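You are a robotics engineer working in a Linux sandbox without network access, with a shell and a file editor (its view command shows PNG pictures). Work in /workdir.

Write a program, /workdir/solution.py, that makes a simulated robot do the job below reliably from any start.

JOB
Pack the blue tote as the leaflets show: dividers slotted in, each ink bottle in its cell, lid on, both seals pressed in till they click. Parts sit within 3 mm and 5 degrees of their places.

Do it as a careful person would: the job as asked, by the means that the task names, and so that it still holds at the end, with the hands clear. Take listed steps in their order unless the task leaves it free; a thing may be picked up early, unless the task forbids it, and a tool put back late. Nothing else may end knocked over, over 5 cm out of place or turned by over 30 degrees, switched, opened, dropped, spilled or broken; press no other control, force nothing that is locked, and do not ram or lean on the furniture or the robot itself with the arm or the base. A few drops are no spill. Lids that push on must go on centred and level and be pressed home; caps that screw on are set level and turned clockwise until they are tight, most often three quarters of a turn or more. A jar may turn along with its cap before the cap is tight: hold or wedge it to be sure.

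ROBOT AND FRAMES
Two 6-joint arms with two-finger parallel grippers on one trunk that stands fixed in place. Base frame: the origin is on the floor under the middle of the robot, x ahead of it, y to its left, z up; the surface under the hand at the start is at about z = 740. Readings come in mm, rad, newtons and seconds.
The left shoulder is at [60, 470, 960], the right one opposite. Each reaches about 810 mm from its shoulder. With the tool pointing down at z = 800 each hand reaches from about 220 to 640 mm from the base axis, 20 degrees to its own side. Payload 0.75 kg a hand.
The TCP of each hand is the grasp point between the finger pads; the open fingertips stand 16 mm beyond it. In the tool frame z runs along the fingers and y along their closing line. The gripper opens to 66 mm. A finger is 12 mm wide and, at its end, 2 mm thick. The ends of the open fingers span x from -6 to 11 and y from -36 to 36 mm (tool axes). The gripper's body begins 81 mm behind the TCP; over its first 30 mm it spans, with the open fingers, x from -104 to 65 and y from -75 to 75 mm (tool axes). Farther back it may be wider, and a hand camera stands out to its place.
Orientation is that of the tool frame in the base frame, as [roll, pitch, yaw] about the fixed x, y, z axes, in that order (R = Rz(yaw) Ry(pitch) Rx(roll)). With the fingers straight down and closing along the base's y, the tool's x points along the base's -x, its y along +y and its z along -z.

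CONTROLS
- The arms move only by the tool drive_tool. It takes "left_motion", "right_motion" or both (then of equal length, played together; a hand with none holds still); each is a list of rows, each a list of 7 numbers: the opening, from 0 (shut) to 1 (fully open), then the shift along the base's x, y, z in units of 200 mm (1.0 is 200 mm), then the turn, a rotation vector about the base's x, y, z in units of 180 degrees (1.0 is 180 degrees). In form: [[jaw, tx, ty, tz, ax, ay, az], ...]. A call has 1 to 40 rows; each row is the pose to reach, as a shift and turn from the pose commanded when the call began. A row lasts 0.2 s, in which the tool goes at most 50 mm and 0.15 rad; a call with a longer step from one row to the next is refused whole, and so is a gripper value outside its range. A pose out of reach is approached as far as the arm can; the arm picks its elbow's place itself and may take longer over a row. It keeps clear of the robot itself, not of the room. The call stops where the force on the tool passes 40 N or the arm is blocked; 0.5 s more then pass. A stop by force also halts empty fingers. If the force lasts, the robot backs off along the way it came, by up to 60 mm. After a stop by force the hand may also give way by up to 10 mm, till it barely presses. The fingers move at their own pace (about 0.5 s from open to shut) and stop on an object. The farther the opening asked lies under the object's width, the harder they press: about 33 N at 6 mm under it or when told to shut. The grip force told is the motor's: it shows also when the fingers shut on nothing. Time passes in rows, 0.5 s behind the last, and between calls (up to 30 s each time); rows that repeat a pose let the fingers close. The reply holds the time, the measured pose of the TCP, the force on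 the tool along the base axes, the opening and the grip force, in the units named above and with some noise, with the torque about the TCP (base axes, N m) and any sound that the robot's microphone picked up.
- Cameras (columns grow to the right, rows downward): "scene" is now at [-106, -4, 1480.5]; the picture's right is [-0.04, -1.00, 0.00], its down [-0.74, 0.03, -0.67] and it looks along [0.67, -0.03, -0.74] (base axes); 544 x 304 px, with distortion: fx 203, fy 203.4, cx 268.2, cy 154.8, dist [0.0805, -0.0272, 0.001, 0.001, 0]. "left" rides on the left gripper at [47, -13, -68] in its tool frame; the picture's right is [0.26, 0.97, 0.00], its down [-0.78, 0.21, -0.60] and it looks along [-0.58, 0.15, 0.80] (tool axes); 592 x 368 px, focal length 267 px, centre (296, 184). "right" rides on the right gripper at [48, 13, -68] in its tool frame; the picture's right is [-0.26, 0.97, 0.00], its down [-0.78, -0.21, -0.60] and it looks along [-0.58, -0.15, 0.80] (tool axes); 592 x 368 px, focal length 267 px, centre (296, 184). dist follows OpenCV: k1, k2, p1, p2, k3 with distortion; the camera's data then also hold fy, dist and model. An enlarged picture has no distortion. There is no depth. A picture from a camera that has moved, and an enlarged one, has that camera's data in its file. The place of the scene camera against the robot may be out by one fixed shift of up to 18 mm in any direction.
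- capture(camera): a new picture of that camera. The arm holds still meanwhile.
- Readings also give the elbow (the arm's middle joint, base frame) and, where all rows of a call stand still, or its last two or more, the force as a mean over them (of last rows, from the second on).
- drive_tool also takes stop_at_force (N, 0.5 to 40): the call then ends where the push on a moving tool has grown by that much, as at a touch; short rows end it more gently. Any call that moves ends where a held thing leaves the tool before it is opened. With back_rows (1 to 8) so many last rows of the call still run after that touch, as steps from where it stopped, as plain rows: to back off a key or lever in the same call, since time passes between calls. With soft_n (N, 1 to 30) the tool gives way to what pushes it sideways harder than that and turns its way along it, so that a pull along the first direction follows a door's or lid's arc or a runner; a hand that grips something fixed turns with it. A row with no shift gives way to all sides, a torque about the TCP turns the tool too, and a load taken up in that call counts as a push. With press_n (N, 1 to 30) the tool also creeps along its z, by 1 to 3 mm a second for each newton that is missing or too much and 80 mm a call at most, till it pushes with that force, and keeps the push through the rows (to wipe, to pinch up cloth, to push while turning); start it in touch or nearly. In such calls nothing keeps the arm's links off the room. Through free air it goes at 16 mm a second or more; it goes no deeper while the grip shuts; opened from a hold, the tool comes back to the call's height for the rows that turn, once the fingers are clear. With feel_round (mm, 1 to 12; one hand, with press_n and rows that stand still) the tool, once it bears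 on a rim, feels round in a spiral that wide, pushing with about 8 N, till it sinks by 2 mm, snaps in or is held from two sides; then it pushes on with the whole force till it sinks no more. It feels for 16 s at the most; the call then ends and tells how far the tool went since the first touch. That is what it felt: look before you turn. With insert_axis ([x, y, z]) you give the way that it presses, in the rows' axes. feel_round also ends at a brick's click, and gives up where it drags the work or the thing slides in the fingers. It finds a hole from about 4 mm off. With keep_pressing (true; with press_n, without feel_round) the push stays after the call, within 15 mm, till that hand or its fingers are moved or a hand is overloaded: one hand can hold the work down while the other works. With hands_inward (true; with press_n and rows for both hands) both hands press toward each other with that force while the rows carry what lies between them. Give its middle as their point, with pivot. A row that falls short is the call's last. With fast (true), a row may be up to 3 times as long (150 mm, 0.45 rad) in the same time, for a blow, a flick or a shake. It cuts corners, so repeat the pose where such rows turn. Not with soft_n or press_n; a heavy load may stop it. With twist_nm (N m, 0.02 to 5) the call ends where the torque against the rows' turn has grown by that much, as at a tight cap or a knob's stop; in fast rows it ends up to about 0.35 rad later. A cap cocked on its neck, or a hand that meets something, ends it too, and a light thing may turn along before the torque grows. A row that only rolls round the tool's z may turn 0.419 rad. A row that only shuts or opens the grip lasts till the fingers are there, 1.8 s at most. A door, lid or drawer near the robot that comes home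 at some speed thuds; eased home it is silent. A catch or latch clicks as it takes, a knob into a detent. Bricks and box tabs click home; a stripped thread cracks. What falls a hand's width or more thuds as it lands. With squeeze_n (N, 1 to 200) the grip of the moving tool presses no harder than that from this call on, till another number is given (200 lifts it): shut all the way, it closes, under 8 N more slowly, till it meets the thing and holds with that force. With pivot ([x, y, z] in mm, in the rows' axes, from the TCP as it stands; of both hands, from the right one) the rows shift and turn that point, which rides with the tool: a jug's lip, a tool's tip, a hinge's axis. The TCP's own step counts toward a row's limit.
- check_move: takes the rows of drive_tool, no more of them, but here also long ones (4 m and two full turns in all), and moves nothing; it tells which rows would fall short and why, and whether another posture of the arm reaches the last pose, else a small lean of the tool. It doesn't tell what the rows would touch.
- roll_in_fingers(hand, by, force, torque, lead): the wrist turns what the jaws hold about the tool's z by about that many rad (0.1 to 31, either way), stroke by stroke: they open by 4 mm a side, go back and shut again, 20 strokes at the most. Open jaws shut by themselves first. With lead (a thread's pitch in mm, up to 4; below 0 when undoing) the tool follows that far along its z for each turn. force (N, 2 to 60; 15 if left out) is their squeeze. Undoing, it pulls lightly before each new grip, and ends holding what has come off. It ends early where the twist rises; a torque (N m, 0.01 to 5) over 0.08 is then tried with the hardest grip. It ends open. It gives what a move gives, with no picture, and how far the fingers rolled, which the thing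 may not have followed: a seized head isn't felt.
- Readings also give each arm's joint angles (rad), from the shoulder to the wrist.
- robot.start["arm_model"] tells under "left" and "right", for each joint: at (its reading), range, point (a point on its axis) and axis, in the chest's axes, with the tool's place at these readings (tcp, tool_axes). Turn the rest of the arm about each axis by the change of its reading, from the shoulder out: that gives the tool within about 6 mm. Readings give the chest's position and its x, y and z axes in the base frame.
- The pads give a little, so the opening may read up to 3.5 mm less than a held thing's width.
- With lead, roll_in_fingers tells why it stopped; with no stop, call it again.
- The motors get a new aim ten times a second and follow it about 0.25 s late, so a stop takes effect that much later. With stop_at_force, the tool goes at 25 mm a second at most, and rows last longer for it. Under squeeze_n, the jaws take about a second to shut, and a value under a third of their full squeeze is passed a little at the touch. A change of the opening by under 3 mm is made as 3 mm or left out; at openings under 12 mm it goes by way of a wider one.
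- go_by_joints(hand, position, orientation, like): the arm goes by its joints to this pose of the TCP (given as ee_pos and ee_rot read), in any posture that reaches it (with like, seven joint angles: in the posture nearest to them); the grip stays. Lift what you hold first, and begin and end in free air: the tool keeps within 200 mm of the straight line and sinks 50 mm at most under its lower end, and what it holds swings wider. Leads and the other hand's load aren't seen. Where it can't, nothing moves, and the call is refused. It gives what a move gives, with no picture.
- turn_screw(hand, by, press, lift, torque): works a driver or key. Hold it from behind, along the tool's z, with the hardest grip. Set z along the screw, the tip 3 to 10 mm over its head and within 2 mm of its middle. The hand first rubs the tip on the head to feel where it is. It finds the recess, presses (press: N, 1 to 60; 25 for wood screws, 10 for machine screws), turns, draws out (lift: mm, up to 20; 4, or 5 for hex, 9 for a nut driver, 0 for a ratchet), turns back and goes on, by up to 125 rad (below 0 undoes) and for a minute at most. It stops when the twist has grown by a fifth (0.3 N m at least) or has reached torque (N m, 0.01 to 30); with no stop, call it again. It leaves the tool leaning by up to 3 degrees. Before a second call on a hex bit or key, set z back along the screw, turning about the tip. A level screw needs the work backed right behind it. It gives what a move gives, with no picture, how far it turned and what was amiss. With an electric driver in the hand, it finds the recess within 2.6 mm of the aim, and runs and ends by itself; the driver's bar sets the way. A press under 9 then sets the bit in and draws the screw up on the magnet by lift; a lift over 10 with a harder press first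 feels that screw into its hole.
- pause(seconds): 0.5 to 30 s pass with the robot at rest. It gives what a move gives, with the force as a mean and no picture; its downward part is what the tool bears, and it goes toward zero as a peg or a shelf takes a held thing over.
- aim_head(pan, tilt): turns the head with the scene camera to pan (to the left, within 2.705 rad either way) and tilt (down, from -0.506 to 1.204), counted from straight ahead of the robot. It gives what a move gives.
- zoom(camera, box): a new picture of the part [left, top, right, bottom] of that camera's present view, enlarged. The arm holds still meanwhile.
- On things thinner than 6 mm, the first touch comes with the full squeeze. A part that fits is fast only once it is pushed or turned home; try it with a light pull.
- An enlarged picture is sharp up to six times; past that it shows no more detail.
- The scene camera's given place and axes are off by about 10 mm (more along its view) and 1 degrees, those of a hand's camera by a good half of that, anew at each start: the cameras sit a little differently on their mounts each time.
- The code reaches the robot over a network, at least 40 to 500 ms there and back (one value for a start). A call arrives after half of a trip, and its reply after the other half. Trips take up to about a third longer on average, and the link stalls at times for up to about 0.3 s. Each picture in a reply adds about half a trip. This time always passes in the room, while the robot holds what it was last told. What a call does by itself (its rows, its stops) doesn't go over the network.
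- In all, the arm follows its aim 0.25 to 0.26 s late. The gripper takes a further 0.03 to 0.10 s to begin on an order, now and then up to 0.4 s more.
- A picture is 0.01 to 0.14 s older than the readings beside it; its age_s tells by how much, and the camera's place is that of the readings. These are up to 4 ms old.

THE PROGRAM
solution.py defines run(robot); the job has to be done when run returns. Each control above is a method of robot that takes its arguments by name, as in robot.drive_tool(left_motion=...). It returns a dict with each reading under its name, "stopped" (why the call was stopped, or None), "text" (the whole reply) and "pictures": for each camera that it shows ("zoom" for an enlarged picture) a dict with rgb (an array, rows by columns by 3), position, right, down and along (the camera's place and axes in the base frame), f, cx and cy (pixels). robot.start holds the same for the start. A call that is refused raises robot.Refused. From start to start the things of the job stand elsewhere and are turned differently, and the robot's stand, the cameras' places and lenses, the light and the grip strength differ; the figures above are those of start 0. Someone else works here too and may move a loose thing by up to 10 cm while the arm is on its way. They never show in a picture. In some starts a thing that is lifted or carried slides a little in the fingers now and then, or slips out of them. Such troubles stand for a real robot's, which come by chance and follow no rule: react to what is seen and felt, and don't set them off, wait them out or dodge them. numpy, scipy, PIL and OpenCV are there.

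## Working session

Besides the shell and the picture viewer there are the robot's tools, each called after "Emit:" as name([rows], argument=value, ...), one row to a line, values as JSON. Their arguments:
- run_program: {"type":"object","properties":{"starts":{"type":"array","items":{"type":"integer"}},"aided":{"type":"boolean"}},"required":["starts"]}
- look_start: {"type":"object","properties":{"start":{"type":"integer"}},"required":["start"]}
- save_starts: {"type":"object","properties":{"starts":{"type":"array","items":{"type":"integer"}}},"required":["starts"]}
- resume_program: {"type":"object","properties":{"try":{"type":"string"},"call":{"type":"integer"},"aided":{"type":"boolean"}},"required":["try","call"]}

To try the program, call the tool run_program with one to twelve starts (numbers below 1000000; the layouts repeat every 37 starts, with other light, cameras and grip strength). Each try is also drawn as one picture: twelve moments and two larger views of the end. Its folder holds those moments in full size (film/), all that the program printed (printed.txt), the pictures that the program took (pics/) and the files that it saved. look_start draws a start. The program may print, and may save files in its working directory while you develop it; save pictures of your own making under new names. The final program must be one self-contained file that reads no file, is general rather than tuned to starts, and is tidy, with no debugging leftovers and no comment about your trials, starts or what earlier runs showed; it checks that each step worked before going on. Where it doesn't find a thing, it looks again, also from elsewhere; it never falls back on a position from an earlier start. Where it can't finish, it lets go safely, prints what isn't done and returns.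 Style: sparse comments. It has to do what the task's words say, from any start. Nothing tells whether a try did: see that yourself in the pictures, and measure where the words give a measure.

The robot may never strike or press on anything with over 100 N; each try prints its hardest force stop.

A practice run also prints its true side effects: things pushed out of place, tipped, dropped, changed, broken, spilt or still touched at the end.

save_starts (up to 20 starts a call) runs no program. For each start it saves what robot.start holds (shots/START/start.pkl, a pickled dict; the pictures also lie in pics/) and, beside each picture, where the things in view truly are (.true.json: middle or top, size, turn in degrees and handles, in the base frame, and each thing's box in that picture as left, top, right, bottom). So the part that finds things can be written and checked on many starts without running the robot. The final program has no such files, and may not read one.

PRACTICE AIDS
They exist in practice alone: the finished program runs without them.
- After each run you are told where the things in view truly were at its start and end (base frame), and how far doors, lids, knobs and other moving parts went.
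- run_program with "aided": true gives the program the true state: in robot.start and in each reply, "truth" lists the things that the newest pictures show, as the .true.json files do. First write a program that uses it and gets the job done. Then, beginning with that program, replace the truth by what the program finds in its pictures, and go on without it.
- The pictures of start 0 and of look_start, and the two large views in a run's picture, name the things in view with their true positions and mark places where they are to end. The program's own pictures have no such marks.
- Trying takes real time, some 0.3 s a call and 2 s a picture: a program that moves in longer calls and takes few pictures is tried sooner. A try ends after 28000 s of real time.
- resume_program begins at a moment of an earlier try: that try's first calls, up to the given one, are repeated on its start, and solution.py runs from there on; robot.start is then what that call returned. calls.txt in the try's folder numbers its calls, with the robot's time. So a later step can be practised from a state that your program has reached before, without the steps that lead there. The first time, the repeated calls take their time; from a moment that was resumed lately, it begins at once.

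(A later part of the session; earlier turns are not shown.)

```bash
cd /workdir && cat src/c_shapes.py src/d_see.py
```

```text
# ---------------------------------------------------------------- shapes

class Solid:
    """A convex body."""

    def __init__(self, corners):
        self.corners = np.array(corners, float)
        self.hull = ConvexHull(self.corners)
        self.planes = np.unique(self.hull.equations.round(5), axis=0)
        self.middle = (self.corners.min(0) + self.corners.max(0)) / 2
        self.radius = np.linalg.norm(self.corners - self.middle, axis=1).max()

    def distance(self, P):
        return (P @ self.planes[:, :3].T + self.planes[:, 3]).max(-1)

    def hides(self, eye, P, grow):
        a, b = (Q @ self.planes[:, :3].T + self.planes[:, 3] - grow for Q in (eye, P))
        t = a / np.where(a == b, 1e-9, a - b)
        enter, leave = np.where(a > 0, t, 0).max(1), np.where(b > 0, t, 1).min(1)
        return (enter < leave) & ~((a > 0) & (b > 0)).any(1)

    def skin(self, step):
        """Points on the surface, about step apart."""
        P = []
        for tri in self.corners[self.hull.simplices]:
            n = int(np.ptp(tri, axis=0).max() / step * 2) + 1
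            P.append(np.array([(i, j, n - i - j) for i in range(n + 1) for j in range(n + 1 - i)]) @ tri / n)
        P = np.vstack([self.corners] + P)
        return np.vstack([self.corners, P[np.unique(np.round(P / step), axis=0, return_index=True)[1]]])


def block(xs, ys, zs):
    return Solid(list(itertools.product(xs, ys, zs)))


def lathe(profile):
    return Solid([(r * np.cos(a), r * np.sin(a), z) for r, z in profile for a in np.arange(16) * np.pi / 8])


def stroke(a, b, outward, step=5.0):
    """Edge samples: point, direction, and the way that leads off the face."""
    a, b = np.array(a, float), np.array(b, float)
    n = max(2, round(norm(b - a) / step))
    return np.array([np.r_[a + (b - a) * (i + 0.5) / n, unit(b - a), outward] for i in range(n)])


def frame(hx, hy, z, way=1, step=5.0):
    return np.vstack([stroke((-hx, s * hy, z), (hx, s * hy, z), s * way * Y, step) for s in (1, -1)]
                     + [stroke((s * hx, -hy, z), (s * hx, hy, z), s * way * X, step) for s in (1, -1)])


def ring(r, z, x=0.0, way=1, n=24):
    a = np.arange(n) * 2 * np.pi / n
    c, s, o = np.cos(a), np.sin(a), np.zeros(n)
    return np.c_[x + r * c, r * s, o + z, -s, c, o, way * c, way * s, o]


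def outline(profile, eye, step):
    """The silhouette of a convex turned body as seen from eye."""
    r, z = np.array([(0, profile[0][1])] + profile + [(0, profile[-1][1])], float).T
    normal = unit(np.c_[np.diff(z), -np.diff(r)])
    cos = (r[1:] - normal[:, 1] * (eye[2] - z[1:]) / np.maximum(normal[:, 0], 1e-9)) / np.hypot(eye[0], eye[1])
    limit, rows = np.arccos(np.clip(cos, -1, 1)), []
    for i in range(1, len(profile) + 1):
        for s in (1, -1):
            n = int(abs(limit[i] - limit[i - 1]) * r[i] / step)
            out = unit(normal[i] + normal[i - 1])
            rows += [(s * (limit[i - 1] + (limit[i] - limit[i - 1]) * (k + 0.5) / n), r[i], z[i], 0, 1, 0, *out) for k in range(n)]
            dr, dz = r[i + 1] - r[i], z[i + 1] - z[i]
            n = max(1, round(np.hypot(dr, dz) / step)) if 0 < limit[i] < np.pi and dz else 0
            rows += [(s * limit[i], r[i] + dr * (k + 0.5) / n, z[i] + dz * (k + 0.5) / n, dr, 0, dz, *normal[i]) for k in range(n)]
    a, r, z, dr, da, dz, nr, nz = np.reshape(rows, (-1, 8)).T
    c, s = np.cos(a + np.arctan2(eye[1], eye[0])), np.sin(a + np.arctan2(eye[1], eye[0]))
    return np.c_[r * c, r * s, z, unit(np.c_[dr * c - da * s, dr * s + da * c, dz]), nr * c, nr * s, nz]


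class Shape:
    def __init__(self, name, colour, solids, edges, profiles=(), step=3.0):
        self.name, self.colour, self.solids, self.profiles, self.step = name, colour, solids, profiles, step
        self.lines = np.vstack([np.zeros((0, 9))] + edges)
        self.corners = np.vstack([s.corners for s in solids])
        self.middle = (self.corners.min(0) + self.corners.max(0)) / 2
        self.radius = np.linalg.norm(self.corners - self.middle, axis=1).max()

    def edges(self, eye):
        return np.vstack([self.lines] + [outline(p, eye, self.step) for p in self.profiles])

    def hides(self, eye, P, grow):
        hit = np.zeros(len(P), bool)
        rays = unit(P - eye)
        for s in self.solids:
            near = ~hit & (np.linalg.norm(np.cross(rays, s.middle - eye), axis=1) < s.radius + 2 * abs(grow))
            if near.any():
                hit[near] = s.hides(eye, P[near], grow)
        return hit


RIM, FLOOR, HOLE = 86.0, 4.0, 148.0
SIGNS = list(itertools.product((1, -1), repeat=2))

TOTE = Shape("tote", "blue",
             [block((-132, 132), (-68, 68), (0, FLOOR))]
             + [block((-134, 134), (64 * s, 70 * s), (0, RIM)) for s in (1, -1)]
             + [block((128 * s, 134 * s), (-70, 70), (0, RIM)) for s in (1, -1)]
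             + [block((134 * s, 162 * s), (-40, 40), (RIM - 8, RIM)) for s in (1, -1)],
             [frame(128, 64, RIM, -1)]
             + [stroke((-134, 70 * s, RIM), (134, 70 * s, RIM), s * Y) for s in (1, -1)]
             + [stroke((162 * s, -40, RIM), (162 * s, 40, RIM), s * X) for s in (1, -1)]
             + [stroke((136 * s, 40 * t, RIM), (162 * s, 40 * t, RIM), t * Y) for s, t in SIGNS]
             + [stroke((134 * s, 42 * t, RIM), (134 * s, 70 * t, RIM), s * X) for s, t in SIGNS])

BODY = [(26, 0), (26, 44), (24, 50), (19, 55), (13, 57)]
CAP = [(14, 58), (14, 73)]
BOTTLE = {c: Shape(c + " bottle", c, [lathe(BODY), lathe(CAP)], [ring(14, 73), ring(26, 0, n=40)], [BODY, CAP])
          for c in ("green", "yellow", "black", "red")}
HEAD, STEM = [(9, 16), (9, 32)], [(3.2, 2), (3.2, 16)]
SEAL = Shape("seal", "orange", [lathe(HEAD), lathe(STEM)], [ring(9, 16), ring(9, 32)], [HEAD, STEM], 1.5)
LID = Shape("lid", "grey", [block((-162, 162), (-70, 70), (0, 12)), block((-44, 44), (-6.5, 6.5), (12, 34))],
            [frame(162, 70, 12), frame(44, 6.5, 34), ring(4, 12, HOLE, -1, 12), ring(4, 12, -HOLE, -1, 12)])
RACK = Shape("rack", "card", [block((-150, 150), (-50, 50), (0, 8))], [frame(150, 50, 8)])
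HOLDER = Shape("holder", "card", [block((-48, 48), (-17, 17), (0, 22))], [frame(48, 17, 22)])
LONG = Shape("long divider", "card", [block((-125, 125), (-2, 2), (0, 52))], [frame(125, 2, 52)])
SHORT = Shape("short divider", "card", [block((-61, 61), (-2, 2), (0, 52))], [frame(61, 2, 52)])

FINGER = [(-2.5, 0, 15.5), (8.5, 0, 15.5), (-2.5, 2.3, 15.5), (8.5, 2.3, 15.5), (13.6, 0, -12), (13.6, 14, -12),
          (-14.5, 0, -20), (-14.5, 14, -20)]
KNUCKLE = [(13.6, 0, -12), (13.6, 14, -12), (-14.5, 0, -20), (-14.5, 14, -20), (30, 5, -40), (30, 30, -40),
           (-28, 0, -60), (-28, 30, -60), (28, 0, -81), (28, 30, -81), (-28, 0, -81), (-28, 30, -81)]


@functools.lru_cache(None)
def gripper(hand, opening, fingers_only=False):
    lens, solids, edges = 13 * SIDE[hand], [], []
    for s in (1, -1):
        place = lambda p: (p[0], s * (opening / 2 + p[1]), p[2])
        solids += [Solid([place(p) for p in part]) for part in (FINGER, KNUCKLE)]
        edges += [stroke(place((8.44, 2.33, 14)), place((13.63, 13.93, -12)), s * Y, 1.5),
                  stroke(place((-1, 0, 15.5)), place((7, 0, 15.5)), Z, 1.0),
                  stroke(place((-2.49, 0.14, 13)), place((-14.46, 3.49, -20)), -s * Y, 1.5)]
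    if not fingers_only:
        solids += [block((-30, 30), (-75, 75), (-111, -81)), block((-104, -30), (-24, 24), (-135, -81)),
                   block((-35, 35), (-35, 35), (-200, -111)), block((30, 68), (lens - 14, lens + 14), (-100, -70))]
    return Shape("gripper", None, solids, edges)


# ---------------------------------------------------------------- pictures

# Each colour is a stretch in (log red/green, log blue/green), with its width.
HUES = {"table": ((0.24, -0.05), (0.40, -0.12), 0.10), "red": ((0.62, -0.05), (1.7, -0.2), 0.16),
        "orange": ((0.6, -0.42), (1.0, -1.6), 0.19), "card": ((0.18, -0.40), (0.33, -0.68), 0.15),
        "yellow": ((0.05, -0.5), (0.3, -2.0), 0.17), "green": ((-0.35, -0.22), (-1.3, -0.8), 0.19),
        "blue": ((-0.15, 0.09), (-0.5, 0.32), 0.13), "grey": ((0.02, 0.0), (-0.08, 0.02), 0.11)}
TABLE_HUE = np.array([0.30, -0.08])


def chroma(rgb):
    level = np.log(np.asarray(rgb, np.float32) + 6)
    return level[..., ::2] - level[..., 1:2]


def hue_charts():
    """For each colour, how well each hue fits it, on a grid of 0.01 from -3 on."""
    hue, like = np.stack(np.meshgrid(*[np.arange(-3, 3, 0.01)] * 2), -1), {}
    for colour, (a, b, width) in HUES.items():
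        along = np.subtract(b, a)
        t = np.clip((hue - a) @ along / (along @ along), 0, 1)
        like[colour] = 1 / (1 + (((hue - a - t[..., None] * along) / width) ** 2).sum(-1) ** 2)
    best = np.max(list(like.values()), 0)
    return {colour: (v * v / best).astype(np.float32) for colour, v in like.items()}


CHARTS = hue_charts()


def lookup(image, uv):
    at = (uv - 0.5).astype(np.float32)
    return cv2.remap(image, at[..., 0], at[..., 1], cv2.INTER_LINEAR, borderMode=cv2.BORDER_REPLICATE)


def camera_of(picture):
    u, _, v = np.linalg.svd(np.c_[picture["right"], picture["down"], picture["along"]])
    return pose(picture["position"], u @ v)


class View:
    """A picture, its camera's pose, and the bodies that stood in the room at the time."""

    def __init__(self, picture, camera, q=None):
        self.rgb = np.asarray(picture["rgb"], np.float32)
        self.f, self.centre = picture["f"], np.array([picture["cx"], picture["cy"]])
        self.size = np.array(self.rgb.shape[1::-1])
        self.camera, self.q, self.pose = camera, q, camera_of(picture)
        self.bodies, self.cast, self.level, self.maps = [], np.zeros(2, np.float32), 160.0, {}

    def project(self, P):
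        C = (np.asarray(P, float) - self.pose[:3, 3]) @ self.pose[:3, :3]
        return self.centre + self.f * C[..., :2] / np.maximum(C[..., 2:], 5)

    def inside(self, uv, margin=2):
        return ((uv > margin) & (uv < self.size - margin)).all(-1)

    def covered(self, P, but=None, grow=1.0):
        hit = np.zeros(len(P), bool)
        for owner, shape, T in self.bodies:
            if owner is not but:
                hit |= shape.hides(apply(inv(T), self.pose[:3, 3]), apply(inv(T), P), grow)
        return hit

    def member(self, colour):
        if colour not in self.maps:
            rgb = cv2.GaussianBlur(self.rgb, (0, 0), 0.7)
            like = lookup(CHARTS["grey" if colour == "black" else colour], (chroma(rgb) - self.cast + 3) * 100)
            if colour == "black":
                like /= 1 + (rgb[..., 0] / (1.25 * self.level)) ** 8
            self.maps[colour] = like
        return self.maps[colour]

    def steps(self, uv, normal, reach, colour, keep=4):
        """The strongest colour steps along each normal: their places and how much they look like the part's edge."""
        s = np.arange(-reach - 2, reach + 2.1, 0.5)
        rays, side = uv[:, None] + s[:, None] * normal[:, None], normal[:, None, ::-1] * [1, -1]
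        rgb = sum(lookup(self.rgb, rays + k * side) for k in (-1.5, 0, 1.5)) / 3
        g = np.linalg.norm(rgb[:, 2:] - rgb[:, :-2], axis=2)
        a, b, c = g[:, 2:-4], g[:, 3:-3], g[:, 4:-2]
        weight = np.where((b >= a) & (b > c), b * b / (b * b + 60), 0)
        if colour:
            own, light = lookup(self.member(colour), rays), rgb.sum(2)
            darker = np.where(light[:, 7:-1] < light[:, 1:-7], 0.9, 0.4)
            weight = weight * (0.1 + 0.9 * np.sqrt(own[:, 1:-7])) * np.maximum(1 - own[:, 7:-1], darker)
        place = s[4:-4] + np.clip(0.25 * (a - c) / np.minimum(a - 2 * b + c, -1e-6), -0.25, 0.25)
        best = np.argsort(-(weight + 1e-4 * b * (weight > 0)), 1)[:, :keep]
        return np.take_along_axis(place, best, 1), np.take_along_axis(weight, best, 1)


class Fit:
    """The pose of a shape that best explains the edges in some views, given a prior pose and its covariance."""

    def __init__(self, shape, prior, doubt, views, but=None):
        self.shape, self.views, self.but = shape, views, but
        w, V = np.linalg.eigh(doubt)
        self.root = V * np.sqrt(np.maximum(w, 1e-12))
        self.pose, self.count, self.share, self.info = prior, 0, 0.0, np.zeros((6, 6))
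        self.matched = [0] * len(views)
        rng = np.random.default_rng(0)
        for reach, blur, draws in ((1, 0.3, 2500), (0.5, 0.15, 1500), (0.15, 0.06, 0), (0.05, 0, 0), (0, 0, 0)):
            rows = [r for r in (self.sample(k, reach) for k in range(len(views))) if r]
            if not rows:
                self.count, self.share = 0, 0.0
                return
            J, place, weight, spread, source = (np.concatenate(c) for c in zip(*rows))
            A, width = J @ self.root, np.maximum(0.6, blur * spread)
            trust = np.minimum(1, 25 / np.bincount(source))[source]
            back = np.linalg.solve(self.root, gap(self.pose, prior))
            starts = [np.zeros(6)]
            if draws:
                tries, some = rng.normal(size=(draws, 6)) * 1.15 * reach, slice(None, None, len(A) // 100 + 1)
                miss = ((place[some] - (tries @ A[some].T)[..., None]) / width[some, None]).astype(np.float32)
                starts += list(tries[np.argsort(-(weight[some] / (1 + miss * miss) ** 2).max(2).sum(1))[:10]])
            _, z, pull = max((self.climb(z, A, place, weight, width, trust, back) for z in starts), key=lambda r: r[0])
            self.pose = self.pose @ nudge(self.root @ z)
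        good = pull > 0.45
        self.count, self.share = int(good.sum()), float(good.mean())
        self.matched = [int(good[source == k].sum()) for k in range(len(views))]
        self.info = (J.T * good * trust) @ J / 0.5 ** 2
        self.doubt = self.root @ np.linalg.inv(self.root.T @ self.info @ self.root + np.eye(6)) @ self.root.T

    def visible(self, view):
        eye = apply(inv(self.pose), view.pose[:3, 3])
        E = self.shape.edges(eye)
        P = apply(self.pose, E[:, :3])
        seen = view.inside(view.project(P))
        if self.shape.colour:
            seen &= ~self.shape.hides(eye, E[:, :3], -0.4) & ~view.covered(P, self.but)
        return E[seen]

    def sample(self, k, reach):
        view = self.views[k]
        E = self.visible(view)
        if len(E) < 4:
            return None
        at = lambda P, T=self.pose: view.project(apply(T, P))
        uv = at(E[:, :3])
        normal = unit(at(E[:, :3] + 0.1 * E[:, 3:6]) - uv)[:, ::-1] * [1, -1]
        normal *= np.where(((at(E[:, :3] + 0.1 * E[:, 6:]) - uv) * normal).sum(1) < 0, -1, 1)[:, None]
        J = np.array([((at(E[:, :3], self.pose @ nudge(1e-4 * e)) - uv) * normal).sum(1) / 1e-4 for e in np.eye(6)]).T
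        spread = np.minimum(np.linalg.norm(J @ self.root, axis=1), 20)
        span = int(3 + 2.7 * reach * np.percentile(spread, 90))
        return (J, *view.steps(uv, normal, span, self.shape.colour), spread, np.full(len(E), k))

    @staticmethod
    def climb(z, A, place, weight, width, trust, back):
        for i in range(10):
            sigma = np.maximum(0.6, width * max(0.45, 0.85 ** i))
            like = weight * np.exp(-0.5 * ((place - (A @ z)[:, None]) / sigma[:, None]) ** 2)
            share = like / (like.sum(1, keepdims=True) + 0.15)
            scale = trust / sigma ** 2
            z = np.linalg.solve((A.T * share.sum(1) * scale) @ A + np.eye(6), A.T @ ((share * place).sum(1) * scale) + back)
        return like.max(1) @ trust - 0.15 * norm(z - back) ** 2, z, share.max(1)


def spread(x, y, z, about_x, about_y, about_z):
    """A covariance from standard deviations in mm and degrees."""
    return np.diag([x, y, z, about_x * DEG, about_y * DEG, about_z * DEG]) ** 2


def moved(doubt, T):
    """The covariance of a frame that rides at T on the frame with the given one."""
    J = np.array([gap(T, nudge(1e-5 * e) @ T) / 1e-5 for e in np.eye(6)]).T
    return J @ doubt @ J.T


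# ---------------------------------------------------------------- calibration

class Rig:
    """Joint offsets, camera mounts and the scene camera's error, solved from views of the tote and the fingers."""

    SLOT = {"left": np.arange(12), "right": np.arange(12, 24), "scene": np.arange(24, 30), "tote": np.arange(30, 33)}
    PRIOR = np.array(([1.2 * DEG, 0.5 * DEG, 0.6 * DEG, 2 * DEG, 2 * DEG, 3 * DEG] + [4, 4, 9] + [0.7 * DEG] * 3) * 2
                     + [13, 13, 20] + [0.9 * DEG] * 3 + [40, 40, 5 * DEG])

    def __init__(self, start):
        self.mount = {}
        for hand in HANDS:
            tool = pose(start[hand + "_ee_pos"], Rotation.from_euler("xyz", start[hand + "_ee_rot"]).as_matrix())
            self.mount[hand] = inv(tool) @ camera_of(start["pictures"][hand])
        self.x, self.doubt, self.seen = np.zeros(33), np.diag(self.PRIOR ** 2), []
        self.head = self.anchor = np.eye(4)

    def offset(self, hand):
        return self.x[self.SLOT[hand][:6]]

    def lens(self, hand, x=None):
        return self.mount[hand] @ nudge((self.x if x is None else x)[self.SLOT[hand][6:]])

    def camera(self, name, q, x=None):
        x = self.x if x is None else x
        if name == "scene":
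            return self.head @ nudge(x[24:30])
        return forward(name, q + x[self.SLOT[name][:6]]) @ self.lens(name, x)

    def tote(self, x=None):
        return self.anchor @ flat(*(self.x if x is None else x)[30:], 0)

    def predict(self, name, q, fingers, x):
        return inv(self.lens(name, x)) if fingers else inv(self.camera(name, q, x)) @ self.tote(x)

    def slopes(self, name, q, fingers):
        T, J = self.predict(name, q, fingers, self.x), np.zeros((6, 33))
        for i in np.r_[self.SLOT[name], self.SLOT["tote"]]:
            J[:, i] = gap(T, self.predict(name, q, fingers, self.x + 1e-5 * (np.arange(33) == i))) / 1e-5
        return T, J

    def learn(self, view, thing):
        """Fits the tote or the view's own fingers and takes the result in."""
        shape = thing.shape
        key = view.camera, view.q, shape is not TOTE
        T, J = self.slopes(*key)
        fit = Fit(shape, view.pose @ T, 1.5 * J @ self.doubt @ J.T + spread(1, 1, 1, 0.3, 0.3, 0.3), [view], thing)
        if fit.share < 0.6 or fit.count < 40:
            return False
        T = inv(view.pose) @ fit.pose
        jitter = spread(0.03, 0.03, 0.03, 0.02, 0.02, 0.02)
        if view.camera in HANDS and shape is TOTE:
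            jitter += J[:, self.SLOT[view.camera][:6]] @ J[:, self.SLOT[view.camera][:6]].T * 6e-4 ** 2
        self.seen.append((key, T, np.linalg.solve(np.eye(6) + fit.info @ jitter, fit.info)))
        self.solve()
        return True

    def solve(self):
        for i in range(2):
            H, g = np.diag(self.PRIOR ** -2), -self.x / self.PRIOR ** 2
            for k, (key, T, info) in enumerate(self.seen):
                now, J = self.slopes(*key)
                miss = gap(now, T)
                w = 1.0 if i == 0 and k == len(self.seen) - 1 else 1 / (1 + miss @ info @ miss / 40)
                H, g = H + w * J.T @ info @ J, g + w * J.T @ info @ miss
            self.doubt = np.linalg.inv(H)
            self.x = self.x + self.doubt @ g
```

```bash
cd /workdir && cat src/e_room.py dev/harness.py dev/build.py dev/draw.py dev/x_close.py dev/layouts.py
```

```text
# ---------------------------------------------------------------- the table and what is on it

MAP_X, MAP_Y = np.arange(200, 760, 2.0), np.arange(-760, 760, 2.0)
MAP = np.stack(np.meshgrid(MAP_X, MAP_Y, [TABLE], indexing="ij"), -1)[:, :, 0]
ON_TABLE = lambda mm, deg: spread(mm, mm, 0.4, 0.15, 0.15, deg)
FOREARM = Shape("link", None, [block((0, 300), (-35, 35), (-35, 35))], [])


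class Thing:
    def __init__(self, shape, where):
        self.shape, self.pose, self.name = shape, where, shape.name
        self.hand = self.place = None


class Room:
    """Knows the arms, the cameras and the things, and looks at them."""

    def __init__(self, robot):
        self.robot, self.rig = robot, Rig(robot.start)
        self.arms = {hand: Arm(robot, hand) for hand in HANDS}
        self.things, self.casts, self.tote = [], {}, None
        self.frames = {hand: robot.start["pictures"][hand] for hand in HANDS}

    def rest_joints(self, hand):
        return inverse(hand, pose((300, -500 * SIDE[hand], 1050), leaning(0, 0)))

    def bodies(self, camera):
        found = [(t, t.shape, t.pose) for t in self.things]
        for hand, arm in self.arms.items():
            elbow, wrist, T = links(hand, arm.q + arm.offset)
            found.append((hand, gripper(hand, round(arm.width), hand == camera), T))
            if hand != camera:
                along = unit(wrist - elbow)
                across = unit(np.cross(Z, along))
                found.append((hand, FOREARM, pose(elbow, np.c_[along, across, np.cross(along, across)])))
        return found

    def snap(self, camera, points=None):
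        """A picture; with points, an enlarged one that holds them."""
        whole = self.frames[camera]
        size = np.array(whole["rgb"].shape[1::-1])
        if points is None:
            picture = self.robot.capture(camera=camera)["pictures"][camera]
        else:
            C = apply(inv(self.rig.camera(camera, self.arms[camera].q if camera in HANDS else None)), points)
            uv = C[:, :2] / np.maximum(C[:, 2:], 20)
            if whole.get("dist") is not None:
                r2 = (uv ** 2).sum(1, keepdims=True)
                uv = uv * (1 + whole["dist"][0] * r2 + whole["dist"][1] * r2 ** 2)
            uv = uv * whole["f"] + [whole["cx"], whole["cy"]]
            half = size * np.clip(0.55 * (np.ptp(uv, axis=0) / size).max(), 1 / 12, 0.499)
            middle = np.clip((uv.min(0) + uv.max(0)) / 2, half, size - half)
            box = [float(v) for v in np.r_[middle - half, middle + half]]
            picture = self.robot.zoom(camera=camera, box=box)["pictures"]["zoom"]
        q = inverse(camera, camera_of(picture) @ inv(self.rig.mount[camera])) if camera in HANDS else None
        view = View(picture, camera, self.arms[camera].q if camera in HANDS and q is None else q)
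        view.pose, view.bodies = self.rig.camera(camera, view.q), self.bodies(camera)
        self.balance(view)
        return view

    def balance(self, view):
        """The camera's colour cast and the picture's brightness, told by the bare table."""
        casts = self.casts.setdefault(view.camera, [])
        P = MAP[40:240:5, 130:630:5].reshape(-1, 3)
        P = P[view.inside(view.project(P))]
        P = P[~view.covered(P, grow=8)]
        if len(P) > 40:
            rgb = lookup(cv2.blur(view.rgb, (3, 3)), view.project(P)[None])[0]
            hue, middle = chroma(rgb), TABLE_HUE + (np.median(casts, 0) if casts else 0)
            for width in (0.25, 0.15, 0.1, 0.08):
                bare = np.linalg.norm(hue - middle, axis=1) < width
                middle = np.median(hue[bare], 0) if bare.any() else middle
            if bare.mean() > 0.3:
                view.level = np.median(rgb[bare, 0])
                if bare.sum() > 150:
                    casts.append(middle - TABLE_HUE)
        if casts:
            view.cast = np.median(casts, 0).astype(np.float32)

    def overview(self):
        return [self.snap("scene", [(x, y + 330 * s, TABLE + 30) for x in (260, 700) for y in (-330, 300)]) for s in (1, -1)]

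    @staticmethod
    def plan_view(views, colour, height):
        """How much each map cell, taken at this height, shows the colour."""
        total, count = np.zeros((2,) + MAP.shape[:2], np.float32)
        for view in views:
            uv = view.project(MAP + height * Z)
            total += lookup(view.member(colour), uv) * view.inside(uv)
            count += view.inside(uv)
        return total / np.maximum(count, 1)

    def spots(self, views, colour, height, half, round_=False, most=4):
        """Likely places (x, y, yaw) of a patch of this colour and half size."""
        shown = self.plan_view(views, colour, height)
        n = int(norm(half) / 2) + 22
        grid = 2.0 * np.stack(np.mgrid[-n:n + 1, -n:n + 1], -1)
        yaws, scores = [0.0] if round_ else np.arange(30) * np.pi / 30, []
        for yaw in yaws:
            local = np.abs(grid @ rz(yaw)[:2, :2])
            out = np.linalg.norm(local, axis=2) - half[0] if round_ else (local - half).max(2)
            core, halo = out < 0, (out > 14) & (out < 32)
            scores.append(cv2.filter2D(shown, -1, (core / core.sum() - 0.6 * halo / halo.sum()).astype(np.float32)))
        scores = np.array(scores)
        best, found = scores.max(0), []
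        best[np.min([np.linalg.norm(MAP - s, axis=2) for s in SHOULDER.values()], 0) > 830] = 0
        while len(found) < most and best.max() > 0.15:
            i, j = np.unravel_index(best.argmax(), best.shape)
            found.append((MAP_X[i], MAP_Y[j], yaws[scores[:, i, j].argmax()]))
            best[np.linalg.norm(MAP - MAP[i, j], axis=2) < max(22, 1.6 * min(half))] = 0
        return found

    def begin(self):
        for hand, arm in self.arms.items():
            arm.home(self.rest_joints(hand))
        self.robot.aim_head(pan=0.0, tilt=0.85)
        self.frames["scene"] = self.robot.capture(camera="scene")["pictures"]["scene"]
        self.rig.head = camera_of(self.frames["scene"])
        for x, y, yaw in self.spots(self.overview(), "blue", 50, (135, 100), most=2):
            self.rig.anchor = flat(x, y, wrap(yaw - np.pi / 2, np.pi) + np.pi / 2)
            self.tote = Thing(TOTE, self.rig.anchor)
            if self.rig.learn(self.snap("scene", apply(self.rig.anchor, TOTE.corners * 1.3)), self.tote):
                self.things.append(self.tote)
                return
        raise Trouble("the tote is not to be seen")

    def lookout(self, hand, target, bearing, tilt, roll, distance):
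        """The tool pose that has the target in the open part of the hand camera's picture."""
        R = leaning(bearing, tilt, roll)
        return pose(target - R @ apply(self.rig.lens(hand), distance * unit([0, -0.33, 1])), R)

    def calibrate(self, hand):
        arm, rig, rng = self.arms[hand], self.rig, np.random.default_rng(1)
        target, home = apply(rig.tote(), RIM * Z), bearing_of(hand, rig.tote()[:3, 3])
        T = np.array([self.lookout(hand, target, home + b, t, r, d)
                      for b, t, r, d in rng.uniform((-1, 0, -1.7, 270), (1, 1.1, 1.7, 430), (500, 4))])
        T = T[(strain(hand, T) < 2.2) & (T[:, 2, 3] > TABLE + 200) & (T[:, 1, 3] * SIDE[hand] < 120)][:60]
        choices = [(q, rig.slopes(hand, q, False)[1]) for q in inverses(hand, T)[0]]
        noise, views, spare = spread(0.5, 0.5, 0.6, 0.15, 0.12, 0.08), [], max(0, len(choices) - 14)
        while len(choices) > spare and len(views) < 7:
            worth = [np.linalg.slogdet(J @ rig.doubt @ J.T + noise)[1] - 0.5 * np.abs(q - arm.q).max() for q, J in choices]
            arm.jaw = OPEN if len(views) < 4 else 44
            arm.swing(choices.pop(int(np.argmax(worth)))[0], pace=40)
            view = self.snap(hand)
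            if rig.learn(view, self.tote):
                views.append((view, round(arm.width)))
        fingers = 0
        for view, width in views:
            view.pose = rig.camera(hand, view.q)
            fingers += rig.learn(view, Thing(gripper(hand, width), None))
        if len(views) < 5 or fingers < 2:
            raise Trouble(f"the {hand} arm could not be calibrated")
        arm.jaw = OPEN
        arm.swing(self.rest_joints(hand), pace=40)
        for name, each in self.arms.items():
            each.offset = rig.offset(name)
        self.tote.pose = rig.tote()


# ================================================================ dev harness
import pickle, time, traceback, os


class Rec:
    def __init__(s, robot):
        s.__dict__.update(r=robot, log=[], start=robot.start, Refused=robot.Refused, truth=robot.start.get('truth'), t=0)

    def __getattr__(s, name):
        f = getattr(s.r, name)
        def call(**k):
            try:
                r = f(**k)
            except s.r.Refused as e:
                s.log.append((name, k, str(e))); raise
            s.log.append((name, k, r))
            if r.get('truth'): s.__dict__['truth'] = r['truth']
            if r.get('time_s'): s.__dict__['t'] = r['time_s']
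            if r.get('stopped'): print('  STOP', len(s.log), r['stopped'])
            return r
        return call

    def __getstate__(s): return {}

    def save(s):
        pickle.dump((s.start, s.log), open('rec.pkl', 'wb'))


np.set_printoptions(precision=1, suppress=True, linewidth=170)
import types, sys
_m = types.ModuleType('prog'); _m.__dict__.update(globals()); sys.modules['prog'] = _m
for _c in list(globals().values()):
    if isinstance(_c, type) and _c.__module__ == __name__: _c.__module__ = 'prog'
import sys,glob
# usage: build.py [extra files...]  -> solution.py ; with no extras = final program
src=''.join(open(f).read() for f in sorted(glob.glob('/workdir/src/[a-z]_*.py')))
open('/workdir/dev/prog.py','w').write(src)
if len(sys.argv)>1: src+=open('/workdir/dev/harness.py').read()+''.join(open(f).read() for f in sys.argv[1:])
open('/workdir/solution.py','w').write(src)
import sys; sys.path.insert(0,'/workdir/dev')
from prog import *
from mont import mont
import pickle,glob
np.set_printoptions(precision=2,suppress=True,linewidth=180)
def draw(view,items,scale=2,crop=None,title='',wire=(),gain=1):
    """items: (shape,pose) or Fit"""
    im=cv2.resize(np.clip(view.rgb[:,:,::-1]*gain,0,255).astype(np.uint8),None,fx=scale,fy=scale,interpolation=cv2.INTER_CUBIC); allp=[]
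    for it in items:
        if not isinstance(it,Fit):
            f=Fit.__new__(Fit); f.shape,f.pose=it[:2]; f.but=it[2] if len(it)>2 else None; it=f
        E=it.visible(view)
        if len(E)==0: continue
        uv=view.project(apply(it.pose,E[:,:3]))*scale; allp.append(uv)
        for p in uv: cv2.circle(im,(int((p[0]-.5)*16),int((p[1]-.5)*16)),14,(0,255,0) if it.shape.colour!='green' else (255,0,255),-1,cv2.LINE_AA,4)
    for sh,T in wire:
        for s in sh.solids:
            uv=view.project(apply(T,s.corners))*scale; allp.append(uv)
            cv2.polylines(im,[cv2.convexHull(np.clip(uv,-5000,5000).astype(np.int32))],True,(0,255,255),1,cv2.LINE_AA)
    if crop is not None and allp:
        c=np.vstack(allp); c=(c.min(0)+c.max(0))/2; w,h=crop; x=int(np.clip(c[0]-w/2,0,max(0,im.shape[1]-w))); y=int(np.clip(c[1]-h/2,0,max(0,im.shape[0]-h))); im=im[y:y+h,x:x+w].copy()
    cv2.putText(im,title,(3,12),0,.45,(0,255,255),1); return im
def show(ims,cols,scale=1): cv2.imwrite('/workdir/dev/m.png',mont(ims,cols,scale))
class End(BaseException): pass
class Replay:
    class Refused(Exception): pass
    def __init__(s,run,upto=10**9):
        s.start,s.log=pickle.load(open(glob.glob(f'/workdir/runs/{run}*/rec.pkl')[0],'rb')); s.i=0; s.upto=upto
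    def __getattr__(s,name):
        if name.startswith('__'): raise AttributeError(name)
        def call(**k):
            if s.i>=min(s.upto,len(s.log)) or s.log[s.i][0]!=name: raise End(s.i,name)
            r=s.log[s.i][2]; s.i+=1
            if isinstance(r,str): raise s.Refused(r)
            return r
        return call
FITS=[]
_init=Fit.__init__
def _spy(s,shape,prior,*a,**k): _init(s,shape,prior,*a,**k); s.prior=prior; FITS.append(s)
Fit.__init__=_spy
def rect(view,T,u,v,ur,vr,s=6,grid=10,title='',gain=1.3,o=(0,0,0)):
    """rectify onto plane o+a*u+b*v in frame T"""
    a=np.arange(ur[0],ur[1],1/s)+.5/s; b=np.arange(vr[1],vr[0],-1/s)-.5/s
    P=apply(T,np.array(o)+a[None,:,None]*np.array(u,float)+b[:,None,None]*np.array(v,float))
    at=(view.project(P)-.5).astype(np.float32); im=np.clip(cv2.remap(view.rgb,at[...,0],at[...,1],cv2.INTER_CUBIC)[:,:,::-1]*gain,0,255).astype(np.uint8).copy()
    for x in np.arange(np.ceil(ur[0]/grid)*grid,ur[1],grid):
        for y in np.arange(np.ceil(vr[0]/grid)*grid,vr[1],grid): cv2.circle(im,(int((x-ur[0])*s),int((vr[1]-y)*s)),1,(255,255,255),-1)
        if round(x/grid)%2==0: cv2.putText(im,'%d'%x,(int((x-ur[0])*s)-8,im.shape[0]-3),0,.35,(0,255,255))
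    for y in np.arange(np.ceil(vr[0]/grid)*grid,vr[1],grid): cv2.putText(im,'%d'%y,(0,int((vr[1]-y)*s)+4),0,.35,(0,255,255))
    cv2.putText(im,title,(30,12),0,.45,(0,255,255),1); return im
def lying(x,y,yaw): return flat(x,y,yaw,TABLE+9)@pose(R=ry(-np.pi/2))@pose((0,0,-16))
def tune(make,p0,inst,iters=5,free=None,sig=3.):
    """make(p)->shape; inst: list of [pose,doubt,views]"""
    p=np.array(p0,float); free=list(range(len(p))) if free is None else free
    for it in range(iters):
        sh=make(p); H=np.eye(len(free))/sig**2; g=(np.array(p0)-p)[free]/sig**2; res=[]
        alts=[make(p+1e-3*np.eye(len(p))[i]) for i in free]
        for I in inst:
            f=Fit(sh,I[0],I[1],I[2],I[3] if len(I)>3 else None); A=[];b=[];w=[]
            for k,v in enumerate(I[2]):
                eye=apply(inv(f.pose),v.pose[:3,3]); E=sh.edges(eye); Ev=f.visible(v); r=f.sample(k,0)
                if r is None: continue
                idx=[np.argmin(np.abs(E-e).sum(1)) for e in Ev]; at=lambda P:v.project(apply(f.pose,P)); uv=at(Ev[:,:3])
                n=unit(at(Ev[:,:3]+.1*Ev[:,3:6])-uv)[:,::-1]*[1,-1]; n*=np.where(((at(Ev[:,:3]+.1*Ev[:,6:])-uv)*n).sum(1)<0,-1,1)[:,None]
                Es=[a.edges(eye) for a in alts]
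                if any(len(e)!=len(E) for e in Es): continue
                Jp=np.array([((at(e[idx,:3])-uv)*n).sum(1)/1e-3 for e in Es]).T
                px=v.f/norm(eye); pl,wt=v.steps(uv,n,int(3+2*px),sh.colour); sg=max(1,px*(1.5 if it<2 else .7)); like=wt*np.exp(-.5*(pl/sg)**2); j=like.argmax(1); rr=np.arange(len(j))
                A.append(np.c_[Jp,r[0]@f.root]); b.append(pl[rr,j]); w.append(like[rr,j]*4)
            if not A: continue
            A=np.vstack(A);b=np.concatenate(b);w=np.concatenate(w); M=(A.T*w)@A; m=A.T@(w*b); n=len(free); Mi=np.linalg.inv(M[n:,n:]+np.eye(6)*8)
            H+=M[:n,:n]-M[:n,n:]@Mi@M[n:,:n]; g+=m[:n]-M[:n,n:]@Mi@m[n:]; res.append(f)
        p[free]+=np.linalg.solve(H,g)
    print(p,'\n sd',np.sqrt(np.diag(np.linalg.inv(H))),[round(f.share,2) for f in res]); return p,res
D={s:pickle.load(open(f'/workdir/runs/017_start{s}/out.pkl','rb')) for s in (40,43)} if 'D017' in sys.argv else None
def run(robot):
    R=Rec(robot); V=[]
    try:
        room=Room(R); room.begin()
        for h in HANDS: room.calibrate(h)
        rig=room.rig; print(np.array([(lambda m:m@i@m)(gap(rig.predict(*k,rig.x),T)) for k,T,i in rig.seen]).round(0), R.t)
        for v in room.overview(): V.append(('over',v))
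        tr={}
        for n,k,r in R.log:
            for t in r.get('truth') or []: tr[(t['name'],tuple(t['centre']))]=t
        tr=list(tr.values())
        def get(n): return [np.array(t['centre']) for t in tr if n in t['name']]
        def cube(c,r): return c+np.array(list(itertools.product((-r,r),repeat=3)))
        def close(h,tag,c,r,dist,specs):
            a=room.arms[h]
            for b,t in specs:
                T=room.lookout(h,c,bearing_of(h,c)+b,t,0,dist)
                if strain(h,T[None])[0]>3 or apply(T,gripper(h,66).corners)[:,2].min()<850: continue
                a.swing(a.joints(T),pace=40); V.append((tag,room.snap(h,cube(c,r))))
        for c in ('green','yellow','black','red'):
            p=min(get(c),key=lambda p:-norm(p-SHOULDER['left'])); V.append((c,room.snap('scene',cube(p,40)))); close('left',c,p,30,330,[(0,1.0),(0,.3)][:1+(c in('red','black'))])
        p=get('long')[0]; V.append(('rack',room.snap('scene',cube(p-[36,0,10],80)))); close('left','rack',p-[36,0,10],70,330,[(0,.9),(.5,.8),(0,0)])
        room.arms['left'].swing(room.rest_joints('left'),pace=40)
        p=get('lid')[0]; V.append(('lid',room.snap('scene',cube(p,90)))); close('right','lid',p,90,330,[(0,.9),(.8,.7),(-.8,.7),(0,0)])
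        for p in get('seal'): V.append(('seal',room.snap('scene',cube(p,20)))); close('right','seal',p,16,230,[(0,0),(0,.6)])
        p=get('tote')[0]; close('right','tote',p,60,300,[(0,.1),(0,.5),(.5,.5),(0,1.0)])
        pickle.dump((V,tr,rig.x,rig.tote(),room.casts),open('out.pkl','wb'))
    except Exception: traceback.print_exc()
    R.save()
import json,glob,numpy as np,cv2
def things(s):
    out=[]
    for c in ['scene','left','right']:
        for t in json.load(open(f'shots/{s}/pics/000_{c}.true.json'))['things']:
            if not any(o['name']==t['name'] and np.linalg.norm(np.array(o['centre'])-t['centre'])<3 for o in out): out.append(t)
    return out
if __name__=='__main__':
    tiles=[]
    for s in range(37):
        T=things(s)
        im=np.full((240,400,3),255,np.uint8)
        P=lambda x,y:(int(200-y*0.27),int(240-(x-100)*0.3))
        for t in T:
            c=t['centre'];a=np.radians(t['yaw']);sx,sy,_=t['size']
            col={'red':(0,0,255),'bla':(0,0,0),'yel':(0,200,200),'gre':(0,160,0),'blu':(255,0,0),'ora':(0,128,255)}.get(t['name'][:3],(100,100,100))
            if 'grey' in t['name']: col=(130,130,130)
            if 'bottle' in t['name']: cv2.circle(im,P(*c[:2]),7,col,-1)
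            else:
                pts=[P(c[0]+u*sx/2*np.cos(a)-v*sy/2*np.sin(a),c[1]+u*sx/2*np.sin(a)+v*sy/2*np.cos(a)) for u,v in[(1,1),(1,-1),(-1,-1),(-1,1)]]
                cv2.polylines(im,[np.array(pts)],True,col,2 if 'seal' in t['name'] else 1)
        cv2.putText(im,str(s),(5,20),0,.7,(0,0,0),2); cv2.rectangle(im,(0,0),(399,239),(0,0,0))
        tiles.append(im)
        print(s,len(T),[(t['name'][:9],t['centre'],t['yaw'],t['size'],t['tilt']) for t in T if t['name'] in('blue tote','grey tote lid','orange seal','long divider')], set(t['name'] for t in T)-{'blue tote','grey tote lid','orange seal','long divider','short divider','red ink bottle','black ink bottle','green ink bottle','yellow ink bottle'})
    tiles+= [np.full_like(tiles[0],255)]*3
    cv2.imwrite('dev/layouts.png',np.vstack([np.hstack(tiles[i*5:i*5+5]) for i in range(8)]))
```

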